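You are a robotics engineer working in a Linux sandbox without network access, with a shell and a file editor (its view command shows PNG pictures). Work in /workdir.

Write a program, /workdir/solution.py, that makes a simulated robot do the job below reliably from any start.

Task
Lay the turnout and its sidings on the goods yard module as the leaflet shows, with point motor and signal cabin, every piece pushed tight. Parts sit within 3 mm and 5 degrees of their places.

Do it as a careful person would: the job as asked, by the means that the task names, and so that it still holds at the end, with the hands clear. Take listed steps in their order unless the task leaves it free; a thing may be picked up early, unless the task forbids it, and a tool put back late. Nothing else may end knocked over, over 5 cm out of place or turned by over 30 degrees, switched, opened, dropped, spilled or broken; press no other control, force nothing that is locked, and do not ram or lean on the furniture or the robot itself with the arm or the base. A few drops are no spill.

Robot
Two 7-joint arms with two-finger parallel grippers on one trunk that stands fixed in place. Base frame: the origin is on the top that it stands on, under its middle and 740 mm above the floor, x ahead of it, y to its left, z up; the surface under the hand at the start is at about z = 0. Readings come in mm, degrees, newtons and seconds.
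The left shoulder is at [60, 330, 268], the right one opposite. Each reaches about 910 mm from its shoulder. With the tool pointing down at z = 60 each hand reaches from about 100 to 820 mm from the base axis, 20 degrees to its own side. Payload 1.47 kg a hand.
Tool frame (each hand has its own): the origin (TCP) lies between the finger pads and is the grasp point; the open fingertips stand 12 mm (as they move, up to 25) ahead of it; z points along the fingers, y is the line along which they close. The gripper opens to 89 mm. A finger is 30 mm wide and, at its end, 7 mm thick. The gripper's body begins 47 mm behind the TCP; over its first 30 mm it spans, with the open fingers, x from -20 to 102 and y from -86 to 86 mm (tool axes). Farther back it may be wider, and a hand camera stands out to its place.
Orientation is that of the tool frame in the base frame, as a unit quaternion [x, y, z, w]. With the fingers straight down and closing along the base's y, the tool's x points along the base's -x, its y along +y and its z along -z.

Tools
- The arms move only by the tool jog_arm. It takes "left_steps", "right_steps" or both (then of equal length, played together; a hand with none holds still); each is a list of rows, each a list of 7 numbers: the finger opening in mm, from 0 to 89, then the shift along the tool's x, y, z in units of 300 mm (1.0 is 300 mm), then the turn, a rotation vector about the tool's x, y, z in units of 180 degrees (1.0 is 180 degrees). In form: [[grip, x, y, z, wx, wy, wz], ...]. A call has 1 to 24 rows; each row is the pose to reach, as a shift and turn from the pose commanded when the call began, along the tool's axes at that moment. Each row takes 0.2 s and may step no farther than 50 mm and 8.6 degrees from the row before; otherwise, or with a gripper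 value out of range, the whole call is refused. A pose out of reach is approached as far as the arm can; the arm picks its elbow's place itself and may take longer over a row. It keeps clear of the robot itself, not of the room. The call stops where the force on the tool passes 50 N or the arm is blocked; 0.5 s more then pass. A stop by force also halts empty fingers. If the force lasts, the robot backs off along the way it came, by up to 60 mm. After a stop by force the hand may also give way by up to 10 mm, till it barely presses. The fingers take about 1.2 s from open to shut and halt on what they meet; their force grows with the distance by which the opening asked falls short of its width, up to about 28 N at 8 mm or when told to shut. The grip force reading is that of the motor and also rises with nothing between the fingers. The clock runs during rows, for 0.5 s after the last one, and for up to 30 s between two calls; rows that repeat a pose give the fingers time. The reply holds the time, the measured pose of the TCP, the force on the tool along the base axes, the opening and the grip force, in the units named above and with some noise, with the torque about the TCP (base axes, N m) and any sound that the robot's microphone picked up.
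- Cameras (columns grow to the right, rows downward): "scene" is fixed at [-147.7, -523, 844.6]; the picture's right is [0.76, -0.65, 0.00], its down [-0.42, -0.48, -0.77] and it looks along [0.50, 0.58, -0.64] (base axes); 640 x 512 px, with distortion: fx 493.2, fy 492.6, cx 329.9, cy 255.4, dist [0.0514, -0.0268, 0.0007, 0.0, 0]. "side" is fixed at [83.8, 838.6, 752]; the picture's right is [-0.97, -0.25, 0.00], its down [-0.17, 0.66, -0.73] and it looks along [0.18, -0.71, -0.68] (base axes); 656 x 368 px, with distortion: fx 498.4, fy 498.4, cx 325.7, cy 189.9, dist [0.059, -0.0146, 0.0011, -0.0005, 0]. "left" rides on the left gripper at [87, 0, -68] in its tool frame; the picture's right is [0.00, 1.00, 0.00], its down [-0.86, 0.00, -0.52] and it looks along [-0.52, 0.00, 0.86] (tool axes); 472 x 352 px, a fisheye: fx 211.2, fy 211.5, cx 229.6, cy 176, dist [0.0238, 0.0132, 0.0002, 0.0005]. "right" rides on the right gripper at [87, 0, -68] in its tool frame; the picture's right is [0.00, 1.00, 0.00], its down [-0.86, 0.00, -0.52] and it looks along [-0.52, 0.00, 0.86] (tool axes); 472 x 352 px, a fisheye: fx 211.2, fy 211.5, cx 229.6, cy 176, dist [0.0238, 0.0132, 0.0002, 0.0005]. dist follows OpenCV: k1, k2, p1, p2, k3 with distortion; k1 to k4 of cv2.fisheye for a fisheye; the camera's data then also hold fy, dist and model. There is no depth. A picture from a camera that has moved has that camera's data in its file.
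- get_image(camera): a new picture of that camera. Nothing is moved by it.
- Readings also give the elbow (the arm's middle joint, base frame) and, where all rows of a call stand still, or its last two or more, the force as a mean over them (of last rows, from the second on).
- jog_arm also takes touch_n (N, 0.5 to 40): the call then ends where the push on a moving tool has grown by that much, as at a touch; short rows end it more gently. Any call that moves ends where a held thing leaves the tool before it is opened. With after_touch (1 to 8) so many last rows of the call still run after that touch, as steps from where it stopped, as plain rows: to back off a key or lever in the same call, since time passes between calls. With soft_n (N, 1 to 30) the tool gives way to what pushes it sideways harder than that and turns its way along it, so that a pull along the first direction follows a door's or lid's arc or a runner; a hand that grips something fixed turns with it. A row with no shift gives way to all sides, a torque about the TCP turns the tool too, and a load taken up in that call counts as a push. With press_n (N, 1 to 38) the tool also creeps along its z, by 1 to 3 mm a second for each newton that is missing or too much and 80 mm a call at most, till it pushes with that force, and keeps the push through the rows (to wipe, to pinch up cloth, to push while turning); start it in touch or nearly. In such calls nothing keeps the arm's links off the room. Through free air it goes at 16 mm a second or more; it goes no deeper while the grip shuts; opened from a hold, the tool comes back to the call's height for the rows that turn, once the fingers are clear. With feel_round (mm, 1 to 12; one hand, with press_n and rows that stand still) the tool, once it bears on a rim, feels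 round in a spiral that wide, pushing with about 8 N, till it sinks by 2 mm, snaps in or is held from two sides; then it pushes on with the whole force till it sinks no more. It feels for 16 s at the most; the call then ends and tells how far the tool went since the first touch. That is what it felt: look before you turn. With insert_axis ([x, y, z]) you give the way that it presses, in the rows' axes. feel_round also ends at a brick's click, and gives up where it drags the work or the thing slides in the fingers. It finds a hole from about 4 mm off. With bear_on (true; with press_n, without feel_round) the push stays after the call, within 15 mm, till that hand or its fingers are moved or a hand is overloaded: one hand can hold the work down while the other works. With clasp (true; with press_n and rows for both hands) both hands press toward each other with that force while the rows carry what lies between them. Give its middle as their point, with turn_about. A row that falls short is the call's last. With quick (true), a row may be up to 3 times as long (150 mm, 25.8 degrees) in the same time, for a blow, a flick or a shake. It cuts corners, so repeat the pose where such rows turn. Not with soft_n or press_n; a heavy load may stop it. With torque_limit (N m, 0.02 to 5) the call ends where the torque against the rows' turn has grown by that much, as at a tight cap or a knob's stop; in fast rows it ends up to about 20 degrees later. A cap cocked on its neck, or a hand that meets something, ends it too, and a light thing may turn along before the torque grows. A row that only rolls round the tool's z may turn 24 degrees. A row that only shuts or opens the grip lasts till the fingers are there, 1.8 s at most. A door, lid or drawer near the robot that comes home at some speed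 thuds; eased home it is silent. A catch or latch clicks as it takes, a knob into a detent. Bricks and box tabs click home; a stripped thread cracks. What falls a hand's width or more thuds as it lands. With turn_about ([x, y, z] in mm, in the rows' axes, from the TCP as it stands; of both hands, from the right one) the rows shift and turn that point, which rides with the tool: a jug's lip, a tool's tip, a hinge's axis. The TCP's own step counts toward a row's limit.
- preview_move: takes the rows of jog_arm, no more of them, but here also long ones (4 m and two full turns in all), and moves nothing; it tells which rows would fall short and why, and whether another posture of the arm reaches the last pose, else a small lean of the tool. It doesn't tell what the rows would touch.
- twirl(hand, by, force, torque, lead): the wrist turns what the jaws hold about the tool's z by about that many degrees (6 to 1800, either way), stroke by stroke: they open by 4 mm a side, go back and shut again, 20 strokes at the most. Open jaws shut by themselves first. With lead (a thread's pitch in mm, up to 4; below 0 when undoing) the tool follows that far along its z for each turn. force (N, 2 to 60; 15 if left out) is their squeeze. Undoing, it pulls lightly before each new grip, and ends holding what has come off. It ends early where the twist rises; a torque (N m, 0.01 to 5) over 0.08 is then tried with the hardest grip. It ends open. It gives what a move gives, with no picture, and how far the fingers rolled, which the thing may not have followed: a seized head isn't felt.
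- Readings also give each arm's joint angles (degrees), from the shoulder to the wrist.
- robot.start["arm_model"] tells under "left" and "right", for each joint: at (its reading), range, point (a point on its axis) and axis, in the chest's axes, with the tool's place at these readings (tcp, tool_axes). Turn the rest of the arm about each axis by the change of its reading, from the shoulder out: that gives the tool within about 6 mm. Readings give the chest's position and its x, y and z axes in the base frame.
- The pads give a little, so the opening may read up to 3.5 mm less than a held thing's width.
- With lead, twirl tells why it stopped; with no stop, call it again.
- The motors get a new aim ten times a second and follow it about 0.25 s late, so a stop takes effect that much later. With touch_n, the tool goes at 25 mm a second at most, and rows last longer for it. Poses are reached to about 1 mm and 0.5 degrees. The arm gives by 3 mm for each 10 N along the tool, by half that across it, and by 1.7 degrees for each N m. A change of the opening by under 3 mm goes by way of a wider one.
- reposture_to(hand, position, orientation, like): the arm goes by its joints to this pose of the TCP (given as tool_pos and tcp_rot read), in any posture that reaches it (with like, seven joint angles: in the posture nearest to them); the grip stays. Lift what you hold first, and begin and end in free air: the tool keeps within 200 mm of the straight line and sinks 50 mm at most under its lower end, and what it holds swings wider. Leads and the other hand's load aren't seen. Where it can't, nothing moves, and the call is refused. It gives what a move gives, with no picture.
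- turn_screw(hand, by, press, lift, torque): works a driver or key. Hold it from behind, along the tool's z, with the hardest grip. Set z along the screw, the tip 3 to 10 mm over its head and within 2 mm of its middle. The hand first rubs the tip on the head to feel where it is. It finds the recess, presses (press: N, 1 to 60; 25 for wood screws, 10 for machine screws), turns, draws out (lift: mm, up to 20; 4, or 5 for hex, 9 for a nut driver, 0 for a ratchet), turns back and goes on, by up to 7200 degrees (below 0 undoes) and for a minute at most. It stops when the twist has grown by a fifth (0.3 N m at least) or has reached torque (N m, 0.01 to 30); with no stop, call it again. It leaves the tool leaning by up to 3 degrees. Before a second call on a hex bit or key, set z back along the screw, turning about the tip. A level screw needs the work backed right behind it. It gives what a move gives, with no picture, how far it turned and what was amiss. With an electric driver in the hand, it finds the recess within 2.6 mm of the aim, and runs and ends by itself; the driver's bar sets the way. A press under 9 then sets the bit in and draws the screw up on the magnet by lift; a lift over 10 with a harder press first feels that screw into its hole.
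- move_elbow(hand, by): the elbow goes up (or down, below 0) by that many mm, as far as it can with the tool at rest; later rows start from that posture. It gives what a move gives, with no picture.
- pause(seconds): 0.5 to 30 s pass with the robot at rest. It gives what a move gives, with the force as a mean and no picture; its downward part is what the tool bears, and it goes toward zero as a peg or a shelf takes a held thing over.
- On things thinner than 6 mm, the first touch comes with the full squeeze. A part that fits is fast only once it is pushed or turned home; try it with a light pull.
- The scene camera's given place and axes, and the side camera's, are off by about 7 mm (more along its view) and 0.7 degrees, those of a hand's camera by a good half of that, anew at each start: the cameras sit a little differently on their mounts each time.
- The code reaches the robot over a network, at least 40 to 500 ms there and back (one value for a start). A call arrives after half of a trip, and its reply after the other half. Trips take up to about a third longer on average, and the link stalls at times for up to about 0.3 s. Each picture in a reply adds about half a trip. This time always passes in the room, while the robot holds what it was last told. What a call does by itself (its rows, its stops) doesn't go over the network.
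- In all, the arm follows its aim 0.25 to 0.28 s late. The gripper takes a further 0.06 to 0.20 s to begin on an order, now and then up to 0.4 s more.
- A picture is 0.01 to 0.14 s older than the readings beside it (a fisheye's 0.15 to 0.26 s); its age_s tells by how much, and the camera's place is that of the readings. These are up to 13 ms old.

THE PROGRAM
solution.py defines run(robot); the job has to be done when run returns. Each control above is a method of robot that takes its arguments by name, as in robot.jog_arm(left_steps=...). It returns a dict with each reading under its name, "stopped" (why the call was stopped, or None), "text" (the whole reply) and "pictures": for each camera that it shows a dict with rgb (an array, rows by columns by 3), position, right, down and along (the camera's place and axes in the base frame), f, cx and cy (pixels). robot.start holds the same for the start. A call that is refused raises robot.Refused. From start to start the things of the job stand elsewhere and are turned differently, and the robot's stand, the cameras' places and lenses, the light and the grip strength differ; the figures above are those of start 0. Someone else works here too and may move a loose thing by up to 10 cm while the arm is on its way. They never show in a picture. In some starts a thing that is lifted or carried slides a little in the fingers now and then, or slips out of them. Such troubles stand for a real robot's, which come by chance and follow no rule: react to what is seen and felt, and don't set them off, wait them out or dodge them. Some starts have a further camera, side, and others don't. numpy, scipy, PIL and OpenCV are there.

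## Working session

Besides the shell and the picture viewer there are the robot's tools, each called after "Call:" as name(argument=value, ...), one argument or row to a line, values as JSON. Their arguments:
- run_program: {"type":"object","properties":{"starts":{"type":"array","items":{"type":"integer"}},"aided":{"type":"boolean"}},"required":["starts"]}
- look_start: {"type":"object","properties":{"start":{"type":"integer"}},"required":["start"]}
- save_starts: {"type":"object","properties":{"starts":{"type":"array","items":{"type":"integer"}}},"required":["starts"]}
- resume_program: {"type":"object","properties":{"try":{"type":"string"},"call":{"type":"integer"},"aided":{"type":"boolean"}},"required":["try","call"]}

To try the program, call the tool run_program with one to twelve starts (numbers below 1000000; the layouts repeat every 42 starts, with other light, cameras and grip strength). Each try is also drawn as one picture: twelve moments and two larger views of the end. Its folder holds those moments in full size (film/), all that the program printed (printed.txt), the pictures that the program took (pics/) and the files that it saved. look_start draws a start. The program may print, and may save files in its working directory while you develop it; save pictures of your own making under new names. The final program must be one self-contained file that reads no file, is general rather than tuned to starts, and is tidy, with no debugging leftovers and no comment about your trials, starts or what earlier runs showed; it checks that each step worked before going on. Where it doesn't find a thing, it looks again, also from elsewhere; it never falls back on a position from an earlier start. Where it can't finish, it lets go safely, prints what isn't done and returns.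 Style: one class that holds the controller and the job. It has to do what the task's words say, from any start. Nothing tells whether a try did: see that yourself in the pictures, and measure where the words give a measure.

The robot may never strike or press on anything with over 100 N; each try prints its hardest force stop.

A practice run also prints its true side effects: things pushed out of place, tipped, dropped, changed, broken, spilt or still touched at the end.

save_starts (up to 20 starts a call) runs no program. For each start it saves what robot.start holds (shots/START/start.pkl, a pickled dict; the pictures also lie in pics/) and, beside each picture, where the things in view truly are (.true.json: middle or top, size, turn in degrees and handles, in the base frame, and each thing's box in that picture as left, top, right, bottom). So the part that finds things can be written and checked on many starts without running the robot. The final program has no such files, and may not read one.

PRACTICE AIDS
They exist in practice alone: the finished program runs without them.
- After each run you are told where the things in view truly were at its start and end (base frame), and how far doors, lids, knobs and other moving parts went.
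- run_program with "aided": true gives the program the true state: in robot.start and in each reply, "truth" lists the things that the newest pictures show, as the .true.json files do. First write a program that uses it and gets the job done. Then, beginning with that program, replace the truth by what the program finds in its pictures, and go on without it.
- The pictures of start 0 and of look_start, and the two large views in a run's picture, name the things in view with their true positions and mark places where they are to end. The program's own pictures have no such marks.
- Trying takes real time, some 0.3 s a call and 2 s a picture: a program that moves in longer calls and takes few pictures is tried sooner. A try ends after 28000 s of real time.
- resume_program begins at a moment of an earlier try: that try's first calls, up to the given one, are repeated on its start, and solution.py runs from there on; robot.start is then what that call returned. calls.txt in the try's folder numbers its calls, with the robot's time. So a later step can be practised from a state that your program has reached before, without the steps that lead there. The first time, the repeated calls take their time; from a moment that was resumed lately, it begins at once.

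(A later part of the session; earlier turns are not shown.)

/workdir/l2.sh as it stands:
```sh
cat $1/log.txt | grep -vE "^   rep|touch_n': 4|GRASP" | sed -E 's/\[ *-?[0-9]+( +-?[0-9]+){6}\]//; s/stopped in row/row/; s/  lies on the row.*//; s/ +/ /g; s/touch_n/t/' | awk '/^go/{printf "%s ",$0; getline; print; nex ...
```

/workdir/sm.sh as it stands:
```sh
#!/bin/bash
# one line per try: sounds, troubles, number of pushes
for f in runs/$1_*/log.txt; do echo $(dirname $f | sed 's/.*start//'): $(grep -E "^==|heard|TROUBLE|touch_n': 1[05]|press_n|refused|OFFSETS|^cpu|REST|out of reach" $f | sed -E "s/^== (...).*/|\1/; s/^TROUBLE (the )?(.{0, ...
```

```bash
cd /workdir; ./sm.sh 023
```

```text
10: |fee s |tur s |lev s |red s |cur REF REF REF x s |con REF REACH s |poi s |sig s |ins OFFSETS [0.3 0.2 0.6] [0.5 0.4 0.2] [0.1 0. 0. ] [0.2 0.1 0.2] cpu 102 425
15: |fee s |tur s |lev s |red s |cur T(curve slipped out of the fin) |cur REST [0. 0. 1.] s |con s |poi REST [0. 0. 1.] s |sig s |ins OFFSETS [0.6 0.3 0.2] [0.7 0.6 0.2] [0.6 0.3 0.4] [0. 0.3 0.2] cpu 134 481
22: |fee s |tur s |lev s |red s |cur x s |con s |poi REF REF REACH T(found no way to the point mo) |poi REST [0. 0. 1.] REST [0. 0. 1.] x s |sig T(found no way to the signal c) |sig REST [0. 0. 1.] x s |ins OFFSETS [0.1 0.2 0.9] [0.1 0.5 0.5] [0.3 0.3 0.2] [0.3 0.4 0.1] cpu 156 527
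23: |fee T(found no way to the feeder) |fee REST [0. 0. 1.] T(found no way to the feeder) |fee REST [0. 0. 1.] T(found no way to the feeder) |fee REST [0. 0. 1.] T(found no way to the feeder) |fee REST [0. 0. 1.] T(found no way to the feeder) cpu 157 421
```

```bash
cd /workdir; f() { sed -E 's/ +/ /g; s/  lies on the row.*//; s/\[ /[/g' | cut -c1-${1:-210}; }; grep -m1 -B5 "TROUBLE" runs/023_start23/log.txt | f; grep GRASP runs/023_start23/log.txt | f 90; echo; grep -B4 -E "TROUBLE" runs/023_start22/log.txt | f 260;  grep -B1 -A1 -E "touch_n': 10.*stopped" runs/023_start22/log.txt | tail -7 | f 150; echo; grep -B4 -A2 "out of reach" runs/023_start10/log.txt | f 260
```

```text
 rep 83 [197.6, 237.5, 77.0] 1.0 [21 -34 24 171 7 60 155] F [-0.1, 0.1, 0.0] o 88.6 
 rep 86 [285.7, 331.0, 55.3] 2.0 [8 -17 4 166 -19 46 146] F [0.2, -0.7, 0.6] o 88.6 
 fit fee [13, 14] q2.41 s12145 d [-0.3 0.2 0. ] [0. 0. -0.1]
 fit fee [13, 14] q1.47 s7532 d [0.1 -2.2 0. ] [0. 0. 0.]
GRASP fee(163.9 340.7 25.5) yaw -64 lean 45 w22.0 o31.0 cost5.0 [-0. -33.5 12.7] to [455.8 382.2]
TROUBLE found no way to the feeder
GRASP fee(163.9 340.7 25.5) yaw -64 lean 45 w22.0 o31.0 cost5.0 [-0. -33.5 12.7] to [455.8
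GRASP fee(163.8 340.9 25.5) yaw -65 lean 60 w22.0 o31.0 cost5.8 [0. -31.7 12.6] to [455.8 
GRASP fee(164.0 340.5 25.6) yaw 116 lean -30 w22.0 o31.0 cost6.9 [-0. -46. 12.3] to [455.8
GRASP fee(164.0 340.7 25.7) yaw -64 lean 45 w22.0 o31.0 cost7.0 [0. -33.5 12.7] to [455.8 
GRASP fee(164.0 340.7 25.4) yaw -65 lean 60 w22.0 o36.0 cost7.6 [0. -31.7 12.6] to [455.8 

 rep 436 [151.0, 168.9, 98.5] 153.0 [46 -34 24 167 6 63 152] F [-0.1, 0.8, 0.2] o 30.7 
 jog 437 [151.3, 169.1, 144.1] [0.2 0.7 0.5] [46 -40 22 162 5 74 149] F [0.2, 0.0, 0.6] o 31.5 
 rep 441 [93.2, 238.6, 143.5] 2.0 [71 -47 2 168 0 89 -2] F [0.3, -0.3, 0.1] o 30.7 
 jog 442 [92.7, 239.0, 103.3] [-0.4 -0.1 11.4] [71 -42 2 173 0 79 -2] F [0.5, -0.1, -0.6] o 30.7 ["left hand out of reach, approached as far as the arm can: row 2 (row 2: the arm would meet the robot's body; short by 12.0 mm and 0.0 degrees)"]
TROUBLE found no way to the point motor
--
 rep 564 [199.3, -27.4, 118.2] 4.0 [65 -6 4 144 1 43 -142] F [-0.2, 0.4, 0.2] o 51.5 
 fit sig [59, 60] q2.69 s14044 d [0.1 0.5 0. ] [0. 0. -0.1]
 fit sig [59, 60] q2.66 s13893 d [-0.1 -0.5 0. ] [0. 0. -0.1]
GRASP sig(119.7 -36.0 145.5) yaw -125 lean -15 w28.0 o37.0 cost3.4 [0. -4. 36.8] to [358.1 322.7]
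TROUBLE found no way to the signal cabin
 jog 548 {'touch_n': 3} [440.8, 278.5, 50.7] [0.3 0.2 -0.2] [46 0 -40 159 -15 7 -159] F [-0.3, -0.6, 0.3] o 42.1 
 jog 551 {'touch_n': 10} [440.2, 278.1, 43.2] [-0.3 -0.2 8.3] [46 2 -39 159 -9 5 -163] F [-0.8, 0.1, 1.7] o 42.1 ["stopped in row 10 lies on the row's
 jog 553 {'press_n': 15} [440.2, 277.9, 42.2] [-0.3 -0.4 -1. ] [46 2 -39 159 -9 4 -163] F [-0.2, -0.2, 1.2] o 42.1 ['the left tool went since the firs
--
 jog 634 {'touch_n': 3} [355.4, 322.2, 64.5] [-0.3 -0.5 -0.7] [17 -22 -26 175 -35 12 -155] F [-0.8, -0.1, -0.8] o 43.7 
 jog 637 {'touch_n': 10} [355.6, 322.8, 62.0] [-0.1 0.1 12.8] [16 -21 -26 175 -36 11 -155] F [0.3, 0.3, 0.9] o 43.7 ["stopped in row 9 lies on the row
 jog 641 {'press_n': 15} [355.8, 322.5, 54.4] [0.1 -0.2 -7.6] [13 -18 -22 174 -39 8 -151] F [1.1, -1.5, -1.6] o 43.7 ['the left tool went since the fi

== concrete buffer stop
 !! refused reposture_to
 rep 375 [363.8, -64.4, 102.1] 28.0 [53 15 -1 121 1 44 139] F [-0.4, 0.0, 0.2] o 31.4 
 rep 378 [187.3, -177.3, 98.9] 1.0 [81 30 0 96 -13 70 148] F [-1.2, -0.3, 0.1] o 31.4 
 jog 379 [187.0, -177.6, 83.9] [-0. -0.6 20. ] [81 32 0 97 -13 68 148] F [-0.3, -0.1, -0.3] o 31.4 ['left hand out of reach, approached as far as the arm can: row 2 (row 2: the arm would meet the other arm; short by 19.0 mm and 0.0 degrees)']
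 jog 380 [187.3, -176.8, 111.2] [0.3 0.8 -2.4] [81 29 1 96 -13 71 147] F [0.4, 0.7, -0.8] o 31.4 
 rep 382 [216.9, -229.8, 124.7] 1.0 [70 18 3 119 11 24 154] F [0.4, 0.0, -0.6] o 31.4 
```

```bash
cd /workdir; ls; wc -l src/*; cat src/a_head.py src/class.txt
```

```text
am1.py
ba.py
boardfit.py
build.py
cal6.py
calib.py
col.pkl
dev.py
exp1.py
exp10.py
exp2.py
exp3.py
exp4.py
exp5.py
exp6.py
exp7.py
exp8.py
exp9.py
fitcol.py
fix.pkl
fix2.pkl
kin.py
l2.sh
lay.py
lg.sh
lib0.py
lib1.py
lib2.py
meas.py
models.py
mont.py
off.py
pegs.py
pics
rp.py
runs
shots
show.py
sm.sh
solution.py
src
start0
t1.py
t2.py
t3.py
t4.py
t5.py
t6.py
t7.py
tail.py
train.py
v
vis.py
x1.py
yard.py
  125 src/a_head.py
   83 src/b_models.py
  174 src/c_camera.py
   23 src/class.txt
   25 src/colours.txt
  174 src/d_find.py
  202 src/e_arm.py
  140 src/f_hold.py
  209 src/g_job.py
 1155 total
"""Lays the goods yard module with the left arm: six track pieces, point motor, signal cabin.

Lengths are in mm, angles in degrees, poses are 4 x 4 matrices in the robot's base frame.
The board's frame has its origin under its middle, x towards its far edge and y towards its
fixed stub. Each part's own frame has these same axes once the part is in its place; a track
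piece has its origin under the middle of the end that carries the pins.
"""
import itertools
from types import SimpleNamespace

import cv2
import numpy as np
from scipy.optimize import least_squares
from scipy.spatial import cKDTree
from scipy.spatial.transform import Rotation

# The leaflet's steps in order, each with the part's place on the board.
PLACES = {
    'feeder': (16, 240.5),
    'turnout': (16, 176.5),
    'level crossing': (16, -61.5),
    'red buffer stop': (16, -117.5),
    'curve': (-11.1, -61.5),
    'concrete buffer stop': (-28, -201.5),
    'point motor': (49, 160.7),
    'signal cabin': (-32, 205.1),
}
LAST_CHECKS = ['red buffer stop', 'concrete buffer stop', 'point motor', 'signal cabin']
TRACK_LENGTH = {'stub': 44, 'feeder': 64, 'turnout': 238, 'level crossing': 56,
                'red buffer stop': 46, 'curve': 140, 'concrete buffer stop': 46}
BRANCH_SLOPE = 1 / 6
PIN_LENGTH = 7
BOARD = np.array([62, 285, 12])  # half width, half length, thickness
SCREWS = [(x, y, 12.2) for x in (-52, 52) for y in (-275, 275)]
PEGS = [(x, y + side, 14.3) for x, y in (PLACES['point motor'], PLACES['signal cabin'])
        for side in (-11, 11)]
STUB = (16, 284.5, 12)
VOXEL = 0.5

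#COLOURS
MATERIALS = list(COLOURS)
TELLTALES = ['brass', 'green', 'red', 'yellow', 'rod']  # small, so they count threefold
FLOOR = 3  # a colour fit below this tells nothing

# The height map covers this corner and so many cells of 1 mm.
MAP_CORNER, MAP_SIZE = np.array([[-200, -500], [950, 1500]])
MARGINS = (1, 3, 6, 12)  # a pose's clearance is the number of these that it keeps sideways
POST_RADIUS = 64  # the arm's foot and the trunk's pole
FINGERS_DOWN = np.diag([-1., 1., -1., 1.])
# Palm, camera and wrist as pairs of corners in the tool's frame.
HAND_BOXES = [((-37, -38, -150), (37, 38, -47)), ((30, -25, -100), (104, 25, -47)),
              ((-50, -50, -250), (50, 50, -150))]
HOVER = 60
RUN_UP = 26
ATTEMPTS = 5
TIP_HEIGHTS = (2.5, 6.5)  # of the fingertips over the ground, in a deep and a shallow grip
# How a part may lie: upright, on either side, on either end, upside down.
RESTS = [(0, 0, 0), (0, 90, 0), (0, -90, 0), (90, 0, 0), (-90, 0, 0), (0, 180, 0)]
LEANS = (0, 15, -15, 30, -30, 45, 60)
BOARD_STANDS = [(-270, -90), (-250, 170), (225, 170), (215, 100), (245, -90), (195, -40)]  # y, yaw


class Trouble(Exception):
    """A step did not go as planned."""


def pose_of(shift=(0, 0, 0), turn=(0, 0, 0)):
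    """Pose, or stack of poses, from a shift and a rotation vector."""
    shift, turn = np.broadcast_arrays(np.asarray(shift, float), np.asarray(turn, float))
    pose = np.zeros(shift.shape[:-1] + (4, 4))
    rotation = Rotation.from_rotvec(np.radians(turn).reshape(-1, 3)).as_matrix()
    pose[..., :3, :3] = rotation.reshape(shift.shape + (3,))
    pose[..., :3, 3], pose[..., 3, 3] = shift, 1
    return pose


def frame_of(axes, origin):
    return pose_of(origin, turn_of(np.transpose(axes)))


def turn_of(pose):
    return Rotation.from_matrix(pose[..., :3, :3]).as_rotvec(degrees=True)


def yawed(angle):
    return pose_of(turn=np.multiply.outer(angle, (0, 0, 1)))


def raised(pose, height):
    return pose_of(np.multiply.outer(height, (0, 0, 1))) @ pose


def pointing(yaw, lean):
    """A tool turned about the vertical and leant so that its camera rises."""
    return yawed(yaw) @ pose_of(turn=np.multiply.outer(lean, (0, 1, 0))) @ FINGERS_DOWN


def apply(pose, points):
    return np.atleast_2d(points) @ np.swapaxes(pose[..., :3, :3], -1, -2) + pose[..., None, :3, 3]


def length(vectors):
    return np.linalg.norm(vectors, axis=-1)


def distance(first, second):
    """How far two poses are apart, counting a degree as a millimetre."""
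    change = np.linalg.inv(first) @ second
    return np.hypot(length(change[:3, 3]), length(turn_of(change)))


def grid(*axes):
    return np.stack(np.meshgrid(*axes, indexing='ij'), -1)


def fill(box, spacing):
    """Points all over a box that is given by two corners."""
    axes = [np.linspace(low, high, int(abs(high - low) / spacing) + 2) for low, high in zip(*box)]
    return grid(*axes).reshape(-1, 3)


def disc(radius):
    return cv2.getStructuringElement(cv2.MORPH_ELLIPSE, (2 * radius + 1,) * 2)


class YardBuilder:
    """Finds the board and the parts with the left hand's camera and fits the parts in order."""

    def __init__(self, robot):
        self.robot, self.readings = robot, robot.start
        self.aim, self.opening = self.tool(), 89
        self.held, self.failures = None, []
        self.snaps = self.pops = 0

        self.lens = robot.start['pictures']['left']
        camera = frame_of([self.lens[axis] for axis in ('right', 'down', 'along')], self.lens['position'])
        self.mount = np.linalg.inv(self.tool()) @ camera

        chest = frame_of(robot.start['chest axes'], robot.start['chest position'])
        arm = {key: np.array(value) for key, value in robot.start['arm_model']['left'].items()}
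        self.arm = SimpleNamespace(at=arm['at'], range=arm['range'], points=apply(chest, arm['point']),
                                   axes=arm['axis'] / length(arm['axis'])[:, None] @ chest[:3, :3].T,
                                   tool=chest @ frame_of(arm['tool_axes'], arm['tcp']))
        self.posts = np.array([self.arm.points[0], chest[:3, 3]]) * (1, 1, 0)

        self.parts = {name: self.model(name) for name in ['stub', *PLACES]}
        self.board = self.table_tint = self.clutter = self.room = self.heights = None
```

```bash
cd /workdir; cat src/e_arm.py
```

```text
    # ---------------------------------------------------------------- reach and clearance

    def forward(self, joints):
        """Tool poses for rows of joint angles, with each joint's point and axis."""
        turns = pose_of(turn=self.arm.axes * (joints - self.arm.at)[..., None])
        turns[..., :3, 3] = self.arm.points - apply(turns, self.arm.points[:, None])[..., 0, :]
        chain = np.stack(list(itertools.accumulate(np.swapaxes(turns, 0, 1), np.matmul)), 1)
        return (chain[:, -1] @ self.arm.tool, apply(chain, self.arm.points[:, None])[..., 0, :],
                (chain[..., :3, :3] @ self.arm.axes[..., None])[..., 0])

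    def solve(self, poses, joints):
        """Joint angles near the given ones that reach the poses, and how awkward they are."""
        low, high = self.arm.range.T
        joints = np.broadcast_to(joints, (len(poses), 7)).astype(float)
        tool, _, axes = self.forward(joints)
        roll = np.linalg.inv(tool) @ poses
        joints[:, 6] += np.sign(axes[0, 6] @ tool[0, :3, 2]) * np.degrees(
            np.arctan2(roll[:, 1, 0] - roll[:, 0, 1], roll[:, 0, 0] + roll[:, 1, 1]))
        for _ in range(14):
            tool, points, axes = self.forward(joints)
            miss = np.c_[(poses - tool)[:, :3, 3], 300 * np.radians(turn_of(poses @ np.linalg.inv(tool)))]
            slopes = np.concatenate([np.cross(axes, tool[:, None, :3, 3] - points), 300 * axes], 2)
            damped = np.swapaxes(slopes, 1, 2) @ slopes + 100 * np.eye(6)
            step = np.degrees(slopes @ np.linalg.solve(damped, miss[..., None]))[..., 0]
            joints += step / np.maximum(abs(step).max(1, keepdims=True) / 25, 1)
            joints[:, :6] = np.clip(joints, low, high)[:, :6]
        joints[:, 6] = (joints[:, 6] + 180) % 360 - 180
        slack = np.minimum(joints - low, high - joints)
        awkward = ((joints[:, 2] / 70) ** 2 + (joints[:, 4] / 80) ** 2
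                   + (np.maximum(1 - slack / (20, 20, 20, 10, 20, 20, 25), 0) ** 2).sum(1) * 4)
        return joints, np.where((length(miss) < 0.5) & (slack.min(1) > 3), awkward, np.inf)

    def postures(self, poses):
        """The least awkward joint angles for each pose, from several places of the elbow."""
        x, y, _ = (apply(poses, [0, 0, -250])[:, 0] - self.arm.points[0]).T
        bearing = self.arm.axes[0, 2] * np.degrees(np.arctan2(y, x))
        seeds = np.array([(-swing, -10 - abs(swing) / 2, swing, 140, 0, 50, 0)
                          for swing in (0, 25, -25, 50, -50)])
        seeds = seeds + np.multiply.outer(bearing, np.eye(7)[:1])
        joints, awkward = self.solve(poses.repeat(5, 0), seeds.reshape(-1, 7))
        best = awkward.reshape(-1, 5).argmin(1) + 5 * np.arange(len(poses))
        return joints[best], awkward[best]

    @staticmethod
    def cells_of(points):
        cells = np.clip(points[..., :2] - MAP_CORNER, 0, MAP_SIZE - 1).astype(int)
        return cells[..., 0], cells[..., 1]

    def map_room(self):
        """Heights of all but the parts; leaflet and bottles get all the room they may take."""
        x, y = np.ix_(*map(np.arange, MAP_CORNER + 0.5, MAP_CORNER + MAP_SIZE))
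        if self.board is None:
            room = np.full(MAP_SIZE, 120)
        else:
            across, along = (a * x + b * y + c for a, b, _, c in np.linalg.inv(self.board)[:2])
            room = BOARD[2] * ((abs(across) < BOARD[0]) & (abs(along) < BOARD[1]))
            room = np.maximum(room, 2 * (across - BOARD[0] - 5))
            room = np.maximum(room, 100 * (along > BOARD[1] + 60))
        if self.clutter is not None:
            clutter = np.zeros(MAP_SIZE, np.uint8)
            clutter[self.cells_of(self.clutter)] = 65
            room = np.maximum(room, cv2.dilate(clutter, disc(4)))
        for post in self.posts:
            room[np.hypot(x - post[0], y - post[1]) < POST_RADIUS] = 255
        self.room = np.uint8(np.minimum(room, 255))
        self.map_heights()

    def map_heights(self, without=None):
        """Adds the parts to the room's heights, and widens these by each of the margins."""
        heights = self.room.copy()
        for part in self.parts.values():
            if part.pose is not None and part is not without:
                points = apply(part.pose, part.fine[:, :3])
                np.maximum.at(heights, self.cells_of(points), np.uint8(points[:, 2] + 0.5))
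        self.heights = np.dstack([cv2.dilate(heights, disc(margin)) for margin in MARGINS])

    def outline(self, opening, load=None):
        """Points all over the hand, and over the part in a grip, in the tool's frame."""
        boxes = self.finger_boxes(opening) + HAND_BOXES
        points = [fill(box, step) for box, step in zip(boxes, [4] * 4 + [8] * 4 + [12, 12, 20])]
        if load:
            points.append(apply(np.linalg.inv(load.pose), load.part.medium[::3, :3]))
        return np.vstack(points)

    def clearance(self, poses, outline):
        """For each pose, the number of margins that the outline keeps."""
        points = apply(poses, outline)
        above = np.minimum(points[..., 2:] - 1, 254) > self.heights[self.cells_of(points)]
        return above.all(-2).sum(-1)

    def routes(self, start, joints, goal, outline):
        """Safe ways up from the start and over to the goal, lowest first."""
        floors = np.arange(25, 300, 15)
        ups, overs = (raised(pose, np.maximum(floors - apply(pose, outline)[:, 2].min(), 0))
                      for pose in (start, goal))
        firsts, first_costs = self.solve(ups, joints)
        lasts, last_costs = self.solve(overs, self.postures(goal[None])[0])
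        needed = max(self.clearance(np.array([ups[-1], overs[-1]]), outline).min(), 1)
        for index in np.flatnonzero(np.isfinite(last_costs)):
            if np.isfinite(first_costs[index]) or ups[index, 2, 3] == start[2, 3]:
                path = self.forward(np.linspace(firsts[index], lasts[index], 60))[0]
                if self.clearance(raised(path, -12), outline).min() >= needed:
                    yield SimpleNamespace(up=ups[index], over=overs[index], joints=lasts[index],
                                          floor=floors[index])

    # ---------------------------------------------------------------- moving the arm

    def tool(self):
        turn = Rotation.from_quat(self.readings['left_tcp_rot']).as_rotvec(degrees=True)
        return pose_of(self.readings['left_tool_pos'], turn)

    def listen(self, reply):
        """Counts the joints that were heard to snap shut or to pop open."""
        sounds = ' '.join(line for line in reply['text'].splitlines() if line.startswith('heard'))
        self.snaps += sounds.count('snap')
        self.pops += sounds.count('pop')
        return reply

    def act(self, control, **arguments):
        """Calls one of the robot's controls, and tells whether that call ran to its end."""
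        try:
            self.readings = self.listen(getattr(self.robot, control)(**arguments))
        except self.robot.Refused:
            return False
        if self.held and self.readings['left_opening'] < self.held.opening - 3:
            part, self.held, self.aim = self.held.part, None, self.tool()
            raise Trouble(f'the {part.name} slipped out of the fingers')
        return not self.readings['stopped']

    def arrive(self, pose):
        """Takes a pose as the commanded one if the tool is there, and tells whether it is."""
        there = distance(self.tool(), pose) <= 3
        self.aim = pose if there else self.tool()
        return there

    def move(self, pose, step=30, **options):
        """Goes to a pose in a straight line, and tells whether it got there."""
        change = np.linalg.inv(self.aim) @ pose
        shift, turn = change[:3, 3], turn_of(change)
        if length(shift) + length(turn) < 0.05:
            return True
        count = min(int(max(length(shift) / step, length(turn) / 4)) + 1, 24)
        rows = np.outer(np.arange(1, count + 1) / count, [*shift / 300, *turn / 180]).tolist()
        if self.act('jog_arm', left_steps=[[self.opening, *row] for row in rows], **options):
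            return self.arrive(pose)
        share = (np.linalg.inv(self.aim) @ self.tool())[:3, 3] @ shift / (shift @ shift + 1e-9)
        self.arrive(self.aim @ pose_of(share * shift, share * turn))
        return distance(self.tool(), pose) <= 2

    def set_fingers(self, opening):
        self.opening = float(np.clip(opening, 0, 89))
        self.act('jog_arm', left_steps=[[self.opening, 0, 0, 0, 0, 0, 0]])

    def reposture(self, hand, pose, joints):
        return self.act('reposture_to', hand=hand, position=pose[:3, 3].tolist(),
                        orientation=Rotation.from_matrix(pose[:3, :3]).as_quat().tolist(),
                        like=list(map(float, joints)))

    def travel(self, goal):
        """Goes up, over and down to a pose as low as is safe, and tells whether it got there."""
        outline = self.outline(self.readings['left_opening'], self.held)
        routes = self.routes(self.aim, self.readings['left_joint angles'], goal, outline)
        for route in itertools.islice(routes, 0, 7, 3):
            if not self.move(route.up):
                return False
            if self.reposture('left', route.over, route.joints):
                return self.arrive(route.over) and self.move(goal)
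            if not self.arrive(route.up):
                return False
        return False

    def look(self):
        self.act('pause', seconds=0.5)
        picture = self.listen(self.robot.get_image(camera='left'))['pictures']['left']
        return self.make_view(picture['rgb'], self.tool(), self.readings['left_opening'])

    def look_from(self, stands):
        """Views from those places of the camera, each with its yaw, that the arm can get to."""
        poses = [pose_of(place) @ pointing(yaw, 10) @ pose_of(-self.mount[:3, 3]) for place, yaw in stands]
        return [self.look() for pose in poses if self.travel(pose)]

    def look_at(self, part, side):
        """A close view of the part, as nearly as may be from above one of its long sides."""
        points, middle = apply(part.pose, part.coarse[::4, :3]), apply(part.pose, part.middle)[0]
        slants = grid(*[np.linspace(-0.6, 0.6, 5)] * 2, [1]).reshape(-1, 3)
        eyes = middle + slants / length(slants)[:, None] * (215 if part.long else 175)
        tools = pointing(*grid(np.arange(0, 360, 30), (-20, 0, 20, 40)).reshape(-1, 2).T)
        poses = (pose_of(eyes)[:, None] @ tools @ pose_of(-self.mount[:3, 3])).reshape(-1, 4, 4)
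        seen = apply(np.linalg.inv(poses @ self.mount), points)
        seen = seen[..., :2] / length(seen)[..., None]
        hidden = ((abs(seen[..., 0]) > 0.7) | (seen[..., 1] > 0.15) | (seen[..., 1] < -0.66)).mean(1)
        wanted = (0.55 * side * part.pose[:3, 0] - slants)[:, :2]
        cost = 10 * hidden + 3 * length(wanted).repeat(len(tools))
        best = np.argsort(cost)[:400]
        best = best[self.clearance(raised(poses[best], -20), self.outline(89)[::3]) == len(MARGINS)][:150]
        joints, awkward = self.postures(poses[best])
        cost = cost[best] + awkward + abs(joints - self.readings['left_joint angles']).max(1) / 150
        for index in np.argsort(cost)[:min(8, np.isfinite(cost).sum())]:
            if self.travel(poses[best[index]]):
                return self.look()
        raise Trouble(f'found no place from which to look at the {part.name}')
```

```bash
cd /workdir; cat src/f_hold.py src/g_job.py
```

```text
    # ---------------------------------------------------------------- holding the parts

    def grip_at(self, part, tips, lean, shallow):
        """The grip with the fingertips at this pose in the part's frame, or None if it is poor."""
        points = apply(np.linalg.inv(tips), part.medium[:, :3])
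        x, y, z = points.T
        between = y[(abs(x) < 17) & (z < 1)]
        if len(between) == 0 or np.ptp(between) > 78 or ((z < -62) & (x > -45) & (x < 112)).any():
            return None
        on_pads = (abs(x) < 14) & (z < -1) & (z > -36)
        sides = [points[on_pads & (abs(y - edge) < 0.8)] for edge in (between.min(), between.max())]
        if min(map(len, sides)) < 2:
            return None
        centres = np.array([side.mean(0) for side in sides])
        contact = min(length(np.ptp(side, axis=0)) for side in sides)
        if contact < 11 or abs(centres[0, 0] - centres[1, 0]) > contact / 2:
            return None
        width = np.ptp(between)
        pose = tips @ pose_of((0, between.min() + width / 2, -self.fingertip(width)))
        return SimpleNamespace(part=part, pose=pose, width=width,
                               centre=apply(tips, centres.mean(0))[0],
                               weakness=30 / contact + abs(lean) / 40 + 0.7 * shallow)

    def grips_along(self, part, stations, floors):
        """Grips at frames on the ground under the part, with each lean and height of the tips."""
        grips = []
        for station, lean, floor in itertools.product(stations, LEANS, floors):
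            tips = raised(station @ pointing(0, lean), floor + 15 * abs(np.sin(np.radians(lean))))
            grips.append(self.grip_at(part, np.linalg.inv(part.pose) @ tips, lean, floor > min(floors)))
        return [grip for grip in grips if grip]

    def carrying_grips(self, part):
        """Ways to hold the part as it lies."""
        points, middle = apply(part.pose, part.medium[:, :3]), apply(part.pose, part.middle)[0]
        x, y, _ = min(part.pose[:3, :3].T, key=lambda axis: abs(axis[2]))
        step, bends = (8, np.linspace(0, BRANCH_SLOPE, 3)) if part.long else (4, [0])
        stations = []
        for quarter, bend in itertools.product(range(4), bends):
            heading = yawed(np.degrees(np.arctan2(y, x) - bend) + 90 * quarter)
            run = (points - middle) @ heading[:3, 0]
            stations += [pose_of((*middle[:2], points[:, 2].min())) @ heading @ pose_of((along, 0, 0))
                         for along in step * np.arange(run.min() // step, run.max() // step + 2)]
        floors = {max(height, np.ptp(points[:, 2]) - 28) for height in TIP_HEIGHTS}
        return self.grips_along(part, stations, floors)

    def pushing_grips(self, part):
        """Grips that lie square across a track piece."""
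        stations = []
        for run in range(16, 48 if part.name == 'turnout' else TRACK_LENGTH[part.name] - 8, 8):
            before, middle, after = self.track_middle(part.name, run + np.array([-1, 0, 1]))
            heading = np.degrees(np.arctan((after - before) / 2)) if part.name == 'curve' else 0
            stations += [part.pose @ pose_of((middle, -run, 0), (0, 0, heading + turn))
                         for turn in (-90, 90)]
        return self.grips_along(part, stations, TIP_HEIGHTS)

    def choose_grip(self, grips, target, spot):
        """The best grip that suits its part here and at the target, near a spot on it; or None."""
        options = []
        for grip in grips:
            poses = np.array([grip.part.pose, target]) @ grip.pose
            room = self.clearance(poses, self.outline(grip.width + 5)).min()
            if room:
                failed = sum(distance(pose, other) < 15 for pose in poses for other in self.failures)
                off = length((grip.centre - spot)[:2]) / (25 if grip.part.long else 6)
                options.append(SimpleNamespace(
                    **vars(grip), target=target, gap=grip.width + (5, 6, 9, 14)[room - 1],
                    poses=np.concatenate([poses, raised(poses, [HOVER, 22])]),
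                    cost=grip.weakness + (3, 1, 0.2, 0)[room - 1] + off + 2 * failed))
        options = sorted(options, key=lambda grip: grip.cost)[:200]
        if not options:
            return None
        joints, awkward = self.postures(np.concatenate([grip.poses for grip in options]))
        for grip, rows, costs in zip(options, joints.reshape(-1, 4, 7), awkward.reshape(-1, 4)):
            grip.joints = rows[0]
            grip.cost += costs.sum() / 2 + abs(rows[0] - rows[1]).max() / 200
        best = SimpleNamespace(cost=np.inf)
        for grip in sorted(options, key=lambda grip: grip.cost):
            if grip.cost < best.cost and distance(grip.part.pose, target) > 2 * RUN_UP:
                outline = self.outline(grip.width, grip)
                route = next(self.routes(grip.poses[0], grip.joints, grip.poses[3], outline), None)
                grip.cost += max(route.floor - 55, 0) / 30 if route else np.inf
            best = min(best, grip, key=lambda grip: grip.cost)
        return best if best.cost < np.inf else None

    def grasp(self, grip):
        """Takes hold of a part after a last look at it."""
        part = grip.part
        self.map_heights()
        self.failures.append(part.pose @ grip.pose)
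        if not self.travel(raised(part.pose @ grip.pose, HOVER)):
            raise Trouble(f'found no way to the {part.name}')
        self.set_fingers(grip.gap)
        view, before, earlier = self.look(), part.pose, part.views
        self.sight(part, [view])
        if earlier and distance(before, part.pose) < 4:
            self.sight(part, earlier + [view])
        pose = part.pose @ grip.pose
        self.move(raised(pose, 40))
        if not self.move(pose, step=3, touch_n=4):
            raise Trouble(f'the fingers did not get down to the {part.name}')
        self.set_fingers(grip.width - 10)
        if abs(self.readings['left_opening'] - grip.width + 1) > 4:
            raise Trouble(f'the fingers did not close on the {part.name} as expected')
        self.failures.pop()
        miss = np.linalg.inv(pose) @ self.tool()
        grip.pose = grip.pose @ pose_of(miss[:3, 3] * (1, 0, 1), turn_of(miss) * (0, 1, 0))
        self.held, grip.opening = grip, self.readings['left_opening']
        self.map_heights(without=part)

    def release(self, target):
        """Opens the fingers and lifts them clear of the part, which then rests at the target."""
        grip, self.held = self.held, None
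        miss = self.tool()[:3, 3] - (target @ grip.pose)[:3, 3]
        grip.part.pose, grip.part.views = pose_of(miss * (1, 1, 0)) @ target, []
        self.set_fingers(grip.gap)
        self.move(raised(self.aim, HOVER))
        self.map_heights()

    def bring_over(self, target):
        """Carries the held part to a little above the target."""
        pose = target @ self.held.pose
        if not self.travel(raised(pose, 22)):
            self.failures.append(pose)
            raise Trouble(f'found no way to carry the {self.held.part.name}')

    def set_down(self, target):
        self.bring_over(target)
        self.move(raised(target @ self.held.pose, -4), step=1.2, touch_n=3)
        self.release(target)

    def let_go(self):
        """Lowers whatever is in the fingers till it touches, opens them and lifts the hand."""
        self.held = None
        self.act('pause', seconds=1)
        if self.readings['left_opening'] > self.opening + 3:
            lowest = apply(self.aim, self.outline(self.readings['left_opening']))[:, 2].min()
            self.move(raised(self.aim, -lowest), step=2, touch_n=3)
        self.set_fingers(self.readings['left_opening'] + 5)
        self.move(raised(self.aim, np.clip(130 - self.aim[2, 3], 0, HOVER)))

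    # ---------------------------------------------------------------- the job

    def place_of(self, part):
        return self.board @ pose_of((*PLACES[part.name], BOARD[2]))

    def survey(self, attempt):
        """Views of the whole work top, from somewhere else with each attempt."""
        self.set_fingers(89)
        x, z = ((290, 300), (250, 270), (330, 280))[attempt % 3]
        return self.look_from([((x, y, z), -90) for y in np.linspace(720, -60, 7)])

    def find_module(self):
        """Finds the board, and gives the survey in which it was found."""
        for attempt in range(3):
            self.board = None
            self.map_room()
            views = self.survey(attempt)
            if len(views) < 4:
                continue
            self.find_table_tint(views)
            if not self.find_board(views):
                continue
            self.map_room()
            close = self.look_from([(apply(self.board, (0, y, 220))[0], yaw) for y, yaw in BOARD_STANDS])
            if self.calibrate(views + close):
                self.parts['stub'].pose = self.board @ pose_of(STUB)
                self.parts['stub'].seated = True
                return views
        raise Trouble('the board was not found')

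    def free_spots(self, part):
        """Places on the table with room all round for the part and the hand, nearest first."""
        spots = grid(np.arange(-110, -260, -25), np.arange(-280, 281, 25), [0]).reshape(-1, 3)
        spots = apply(self.board, spots)
        spots = spots[length(spots[:, None] - self.posts).min(1) > 210]
        reach = length((part.coarse[:, :3] - part.middle)[:, :2]).max()
        around = fill(((-45, -reach - 20, 5), (45, reach + 20, 5)), 8)
        spots = spots[self.clearance(pose_of(spots), around) > 1]
        return spots[np.argsort(length(spots - part.pose[:3, 3]))]

    def detour(self, part, grips):
        """The best grip for moving the part to a free spot, upright if that can be done."""
        spots = self.free_spots(part)
        for rest in RESTS[:3]:
            targets = [pose_of(spot, (0, 0, yaw)) @ self.resting(part, rest)
                       for spot in spots[:len(spots) // 2 + 1:len(spots) // 4 + 1]
                       for yaw in ((0, 180) if part.long else range(0, 360, 90))]
            options = [self.choose_grip(grips, target, part.middle) for target in targets]
            if any(options):
                return min(filter(None, options), key=lambda grip: grip.cost)
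        return None

    def take(self, part, target):
        """Grasps the part so that it can go to the target, after moving it aside if need be."""
        for moves in range(4):
            self.map_heights(without=part)
            grips = self.carrying_grips(part)
            grip = self.choose_grip(grips, target, part.middle)
            aside = None
            if not grip or grip.cost > 6 and not moves:
                aside = self.detour(part, grips)
            if grip and (not aside or grip.cost < aside.cost + 2):
                return self.grasp(grip)
            if not aside:
                break
            self.grasp(aside)
            self.set_down(aside.target)
            self.examine(part, unsure=True)
        raise Trouble(f'found no grip on the {part.name}')

    def push_home(self, part):
        """Slides a track piece that lies short of its place onto the one before it."""
        place, snaps = self.place_of(part), self.snaps
        slope = BRANCH_SLOPE if part.name == 'curve' else 0
        forward = (place @ yawed(-np.degrees(np.arctan(slope))))[:3, :3]

        def shifted(across, along):
            return pose_of(forward @ (across, along, 0)) @ place @ self.held.pose

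        def offset():
            return (self.tool() - shifted(0, 0))[:3, 3] @ forward

        self.map_heights(without=part)
        grip = self.choose_grip(self.pushing_grips(part), place, np.array([0, -24, 0]))
        if not grip:
            raise Trouble(f'found no grip for pushing the {part.name}')
        self.grasp(grip)
        for across in (0, 1.5, -1.5, 3, -3):
            if self.snaps == snaps and offset()[1] < 3.5 - PIN_LENGTH:
                self.move(shifted(across, -PIN_LENGTH - 4), step=4, touch_n=10)
                self.move(shifted(across, 12), step=1, touch_n=10)
        if offset()[1] > 3.5 - PIN_LENGTH:
            if abs(offset()[0]) > 1:
                self.move(shifted(0, offset()[1] + 0.7), step=1)
            if self.snaps == snaps:
                self.move(shifted(0, offset()[1] + 10), step=0.5, touch_n=15)
        self.release(place)
        return self.snaps > snaps

    def lay_track(self, part):
        """Sets a track piece down short of its place, and pushes it home from there."""
        slope = BRANCH_SLOPE if part.name == 'curve' else 0
        run_up = self.place_of(part) @ pose_of((-slope * RUN_UP, -RUN_UP, 0))
        miss = np.linalg.inv(run_up) @ part.pose
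        (across, along, _), turn = miss[:3, 3], length(turn_of(miss))
        if abs(across - slope * along) > 6 or not -20 < along < RUN_UP + 4 or turn > 8:
            self.take(part, run_up)
            self.set_down(run_up)
        return self.push_home(part)

    def peg_down(self, part):
        """Presses the point motor or the signal cabin onto its pegs, or sets it down beside them."""
        place = self.place_of(part)
        self.take(part, place)
        self.bring_over(place)
        snaps, pose = self.snaps, place @ self.held.pose
        self.move(raised(pose, 9), step=4, touch_n=3)
        self.move(raised(pose, -7), step=1, touch_n=10)
        if self.snaps == snaps:
            self.act('jog_arm', left_steps=[[self.opening, 0, 0, 0, 0, 0, 0]] * 2, press_n=15,
                     feel_round=4, insert_axis=(-self.aim[2, :3]).tolist())
            self.aim = self.tool()
        if self.snaps == snaps:
            self.set_down(place @ pose_of((0, -55, 0)))
            return False
        self.release(place)
        return True

    def examine(self, part, unsure):
        """Looks at the part from both sides, to tell just how it lies."""
        views = [self.look_at(part, side) for side in (-1, 1)]
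        if unsure:
            self.find_rest(part, views)
        self.sight(part, views, flips=(0, 180))

    def offset_of(self, part):
        """How far the part's middle is from its place, across and along the board, and its turn."""
        miss = np.linalg.inv(self.place_of(part)) @ part.pose
        return np.abs([*(apply(miss, part.middle)[0] - part.middle)[:2], length(turn_of(miss))])

    def fit(self, part, unsure):
        """Does one step of the leaflet, and checks it by ear and by eye."""
        self.examine(part, unsure or part.pose[2, 2] < 0.9)
        part.snapped |= self.lay_track(part) if part.name in TRACK_LENGTH else self.peg_down(part)
        self.sight(part, [self.look()])
        if not part.snapped or (self.offset_of(part) > (3, 6, 4)).any():
            raise Trouble(f'the {part.name} did not snap into its place')
        part.pose, part.seated = self.place_of(part), True

    def persist(self, part):
        """Fits the part; after any trouble it lets go, looks anew and tries again."""
        for attempt in range(ATTEMPTS):
            try:
                if attempt:
                    self.let_go()
                    self.find_parts(self.survey(attempt))
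                if part.pose is None:
                    raise Trouble(f'the {part.name} was not found')
                return self.fit(part, unsure=attempt > 0)
            except Trouble as trouble:
                print(f'Looking again: {trouble}.')
        raise Trouble(f'the {part.name} could not be fitted')

    def close_joints(self):
        """Pushes the laid track home piece by piece, till each joint that popped is shut again."""
        for part in self.parts.values():
            if self.pops and part.snapped and part.name in TRACK_LENGTH:
                try:
                    self.sight(part, [self.look_at(part, -1)])
                    shut = self.push_home(part)
                    self.pops -= shut
                except Trouble as trouble:
                    print(f'Passing on: {trouble}.')
                    self.let_go()
                part.pose = self.place_of(part)

    def inspect(self, tolerance):
        """Looks at both ends of the track and at the pegged parts, and unseats what is off."""
        for part in map(self.parts.get, LAST_CHECKS):
            try:
                self.examine(part, unsure=False)
                across = tolerance if part.name in TRACK_LENGTH else 3
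                part.seated = (self.offset_of(part) < (across, 3, 5)).all()
            except Trouble:
                part.seated = False

    def build(self):
        """Takes the leaflet's steps in order, and goes over them till all is right."""
        self.reposture('right', pose_of((220, -330, 440)) @ pointing(180, 0), (0, -45, 0, 130, 0, 85, 0))
        self.find_parts(self.find_module())
        for tolerance in (1.8, 2.4, 3):
            for part in self.parts.values():
                if not part.seated:
                    self.persist(part)
                    self.close_joints()
            self.inspect(tolerance)
            if all(part.seated for part in self.parts.values()):
                return

    def run(self):
        try:
            self.build()
        except Trouble as trouble:
            print(f'Giving up: {trouble}.')
        self.let_go()
        missing = [name for name in PLACES if not self.parts[name].seated]
        missing += ['a joint that popped open'] * self.pops
        print(f'Not done: {", ".join(missing)}.' if missing else 'The goods yard is laid.')
```

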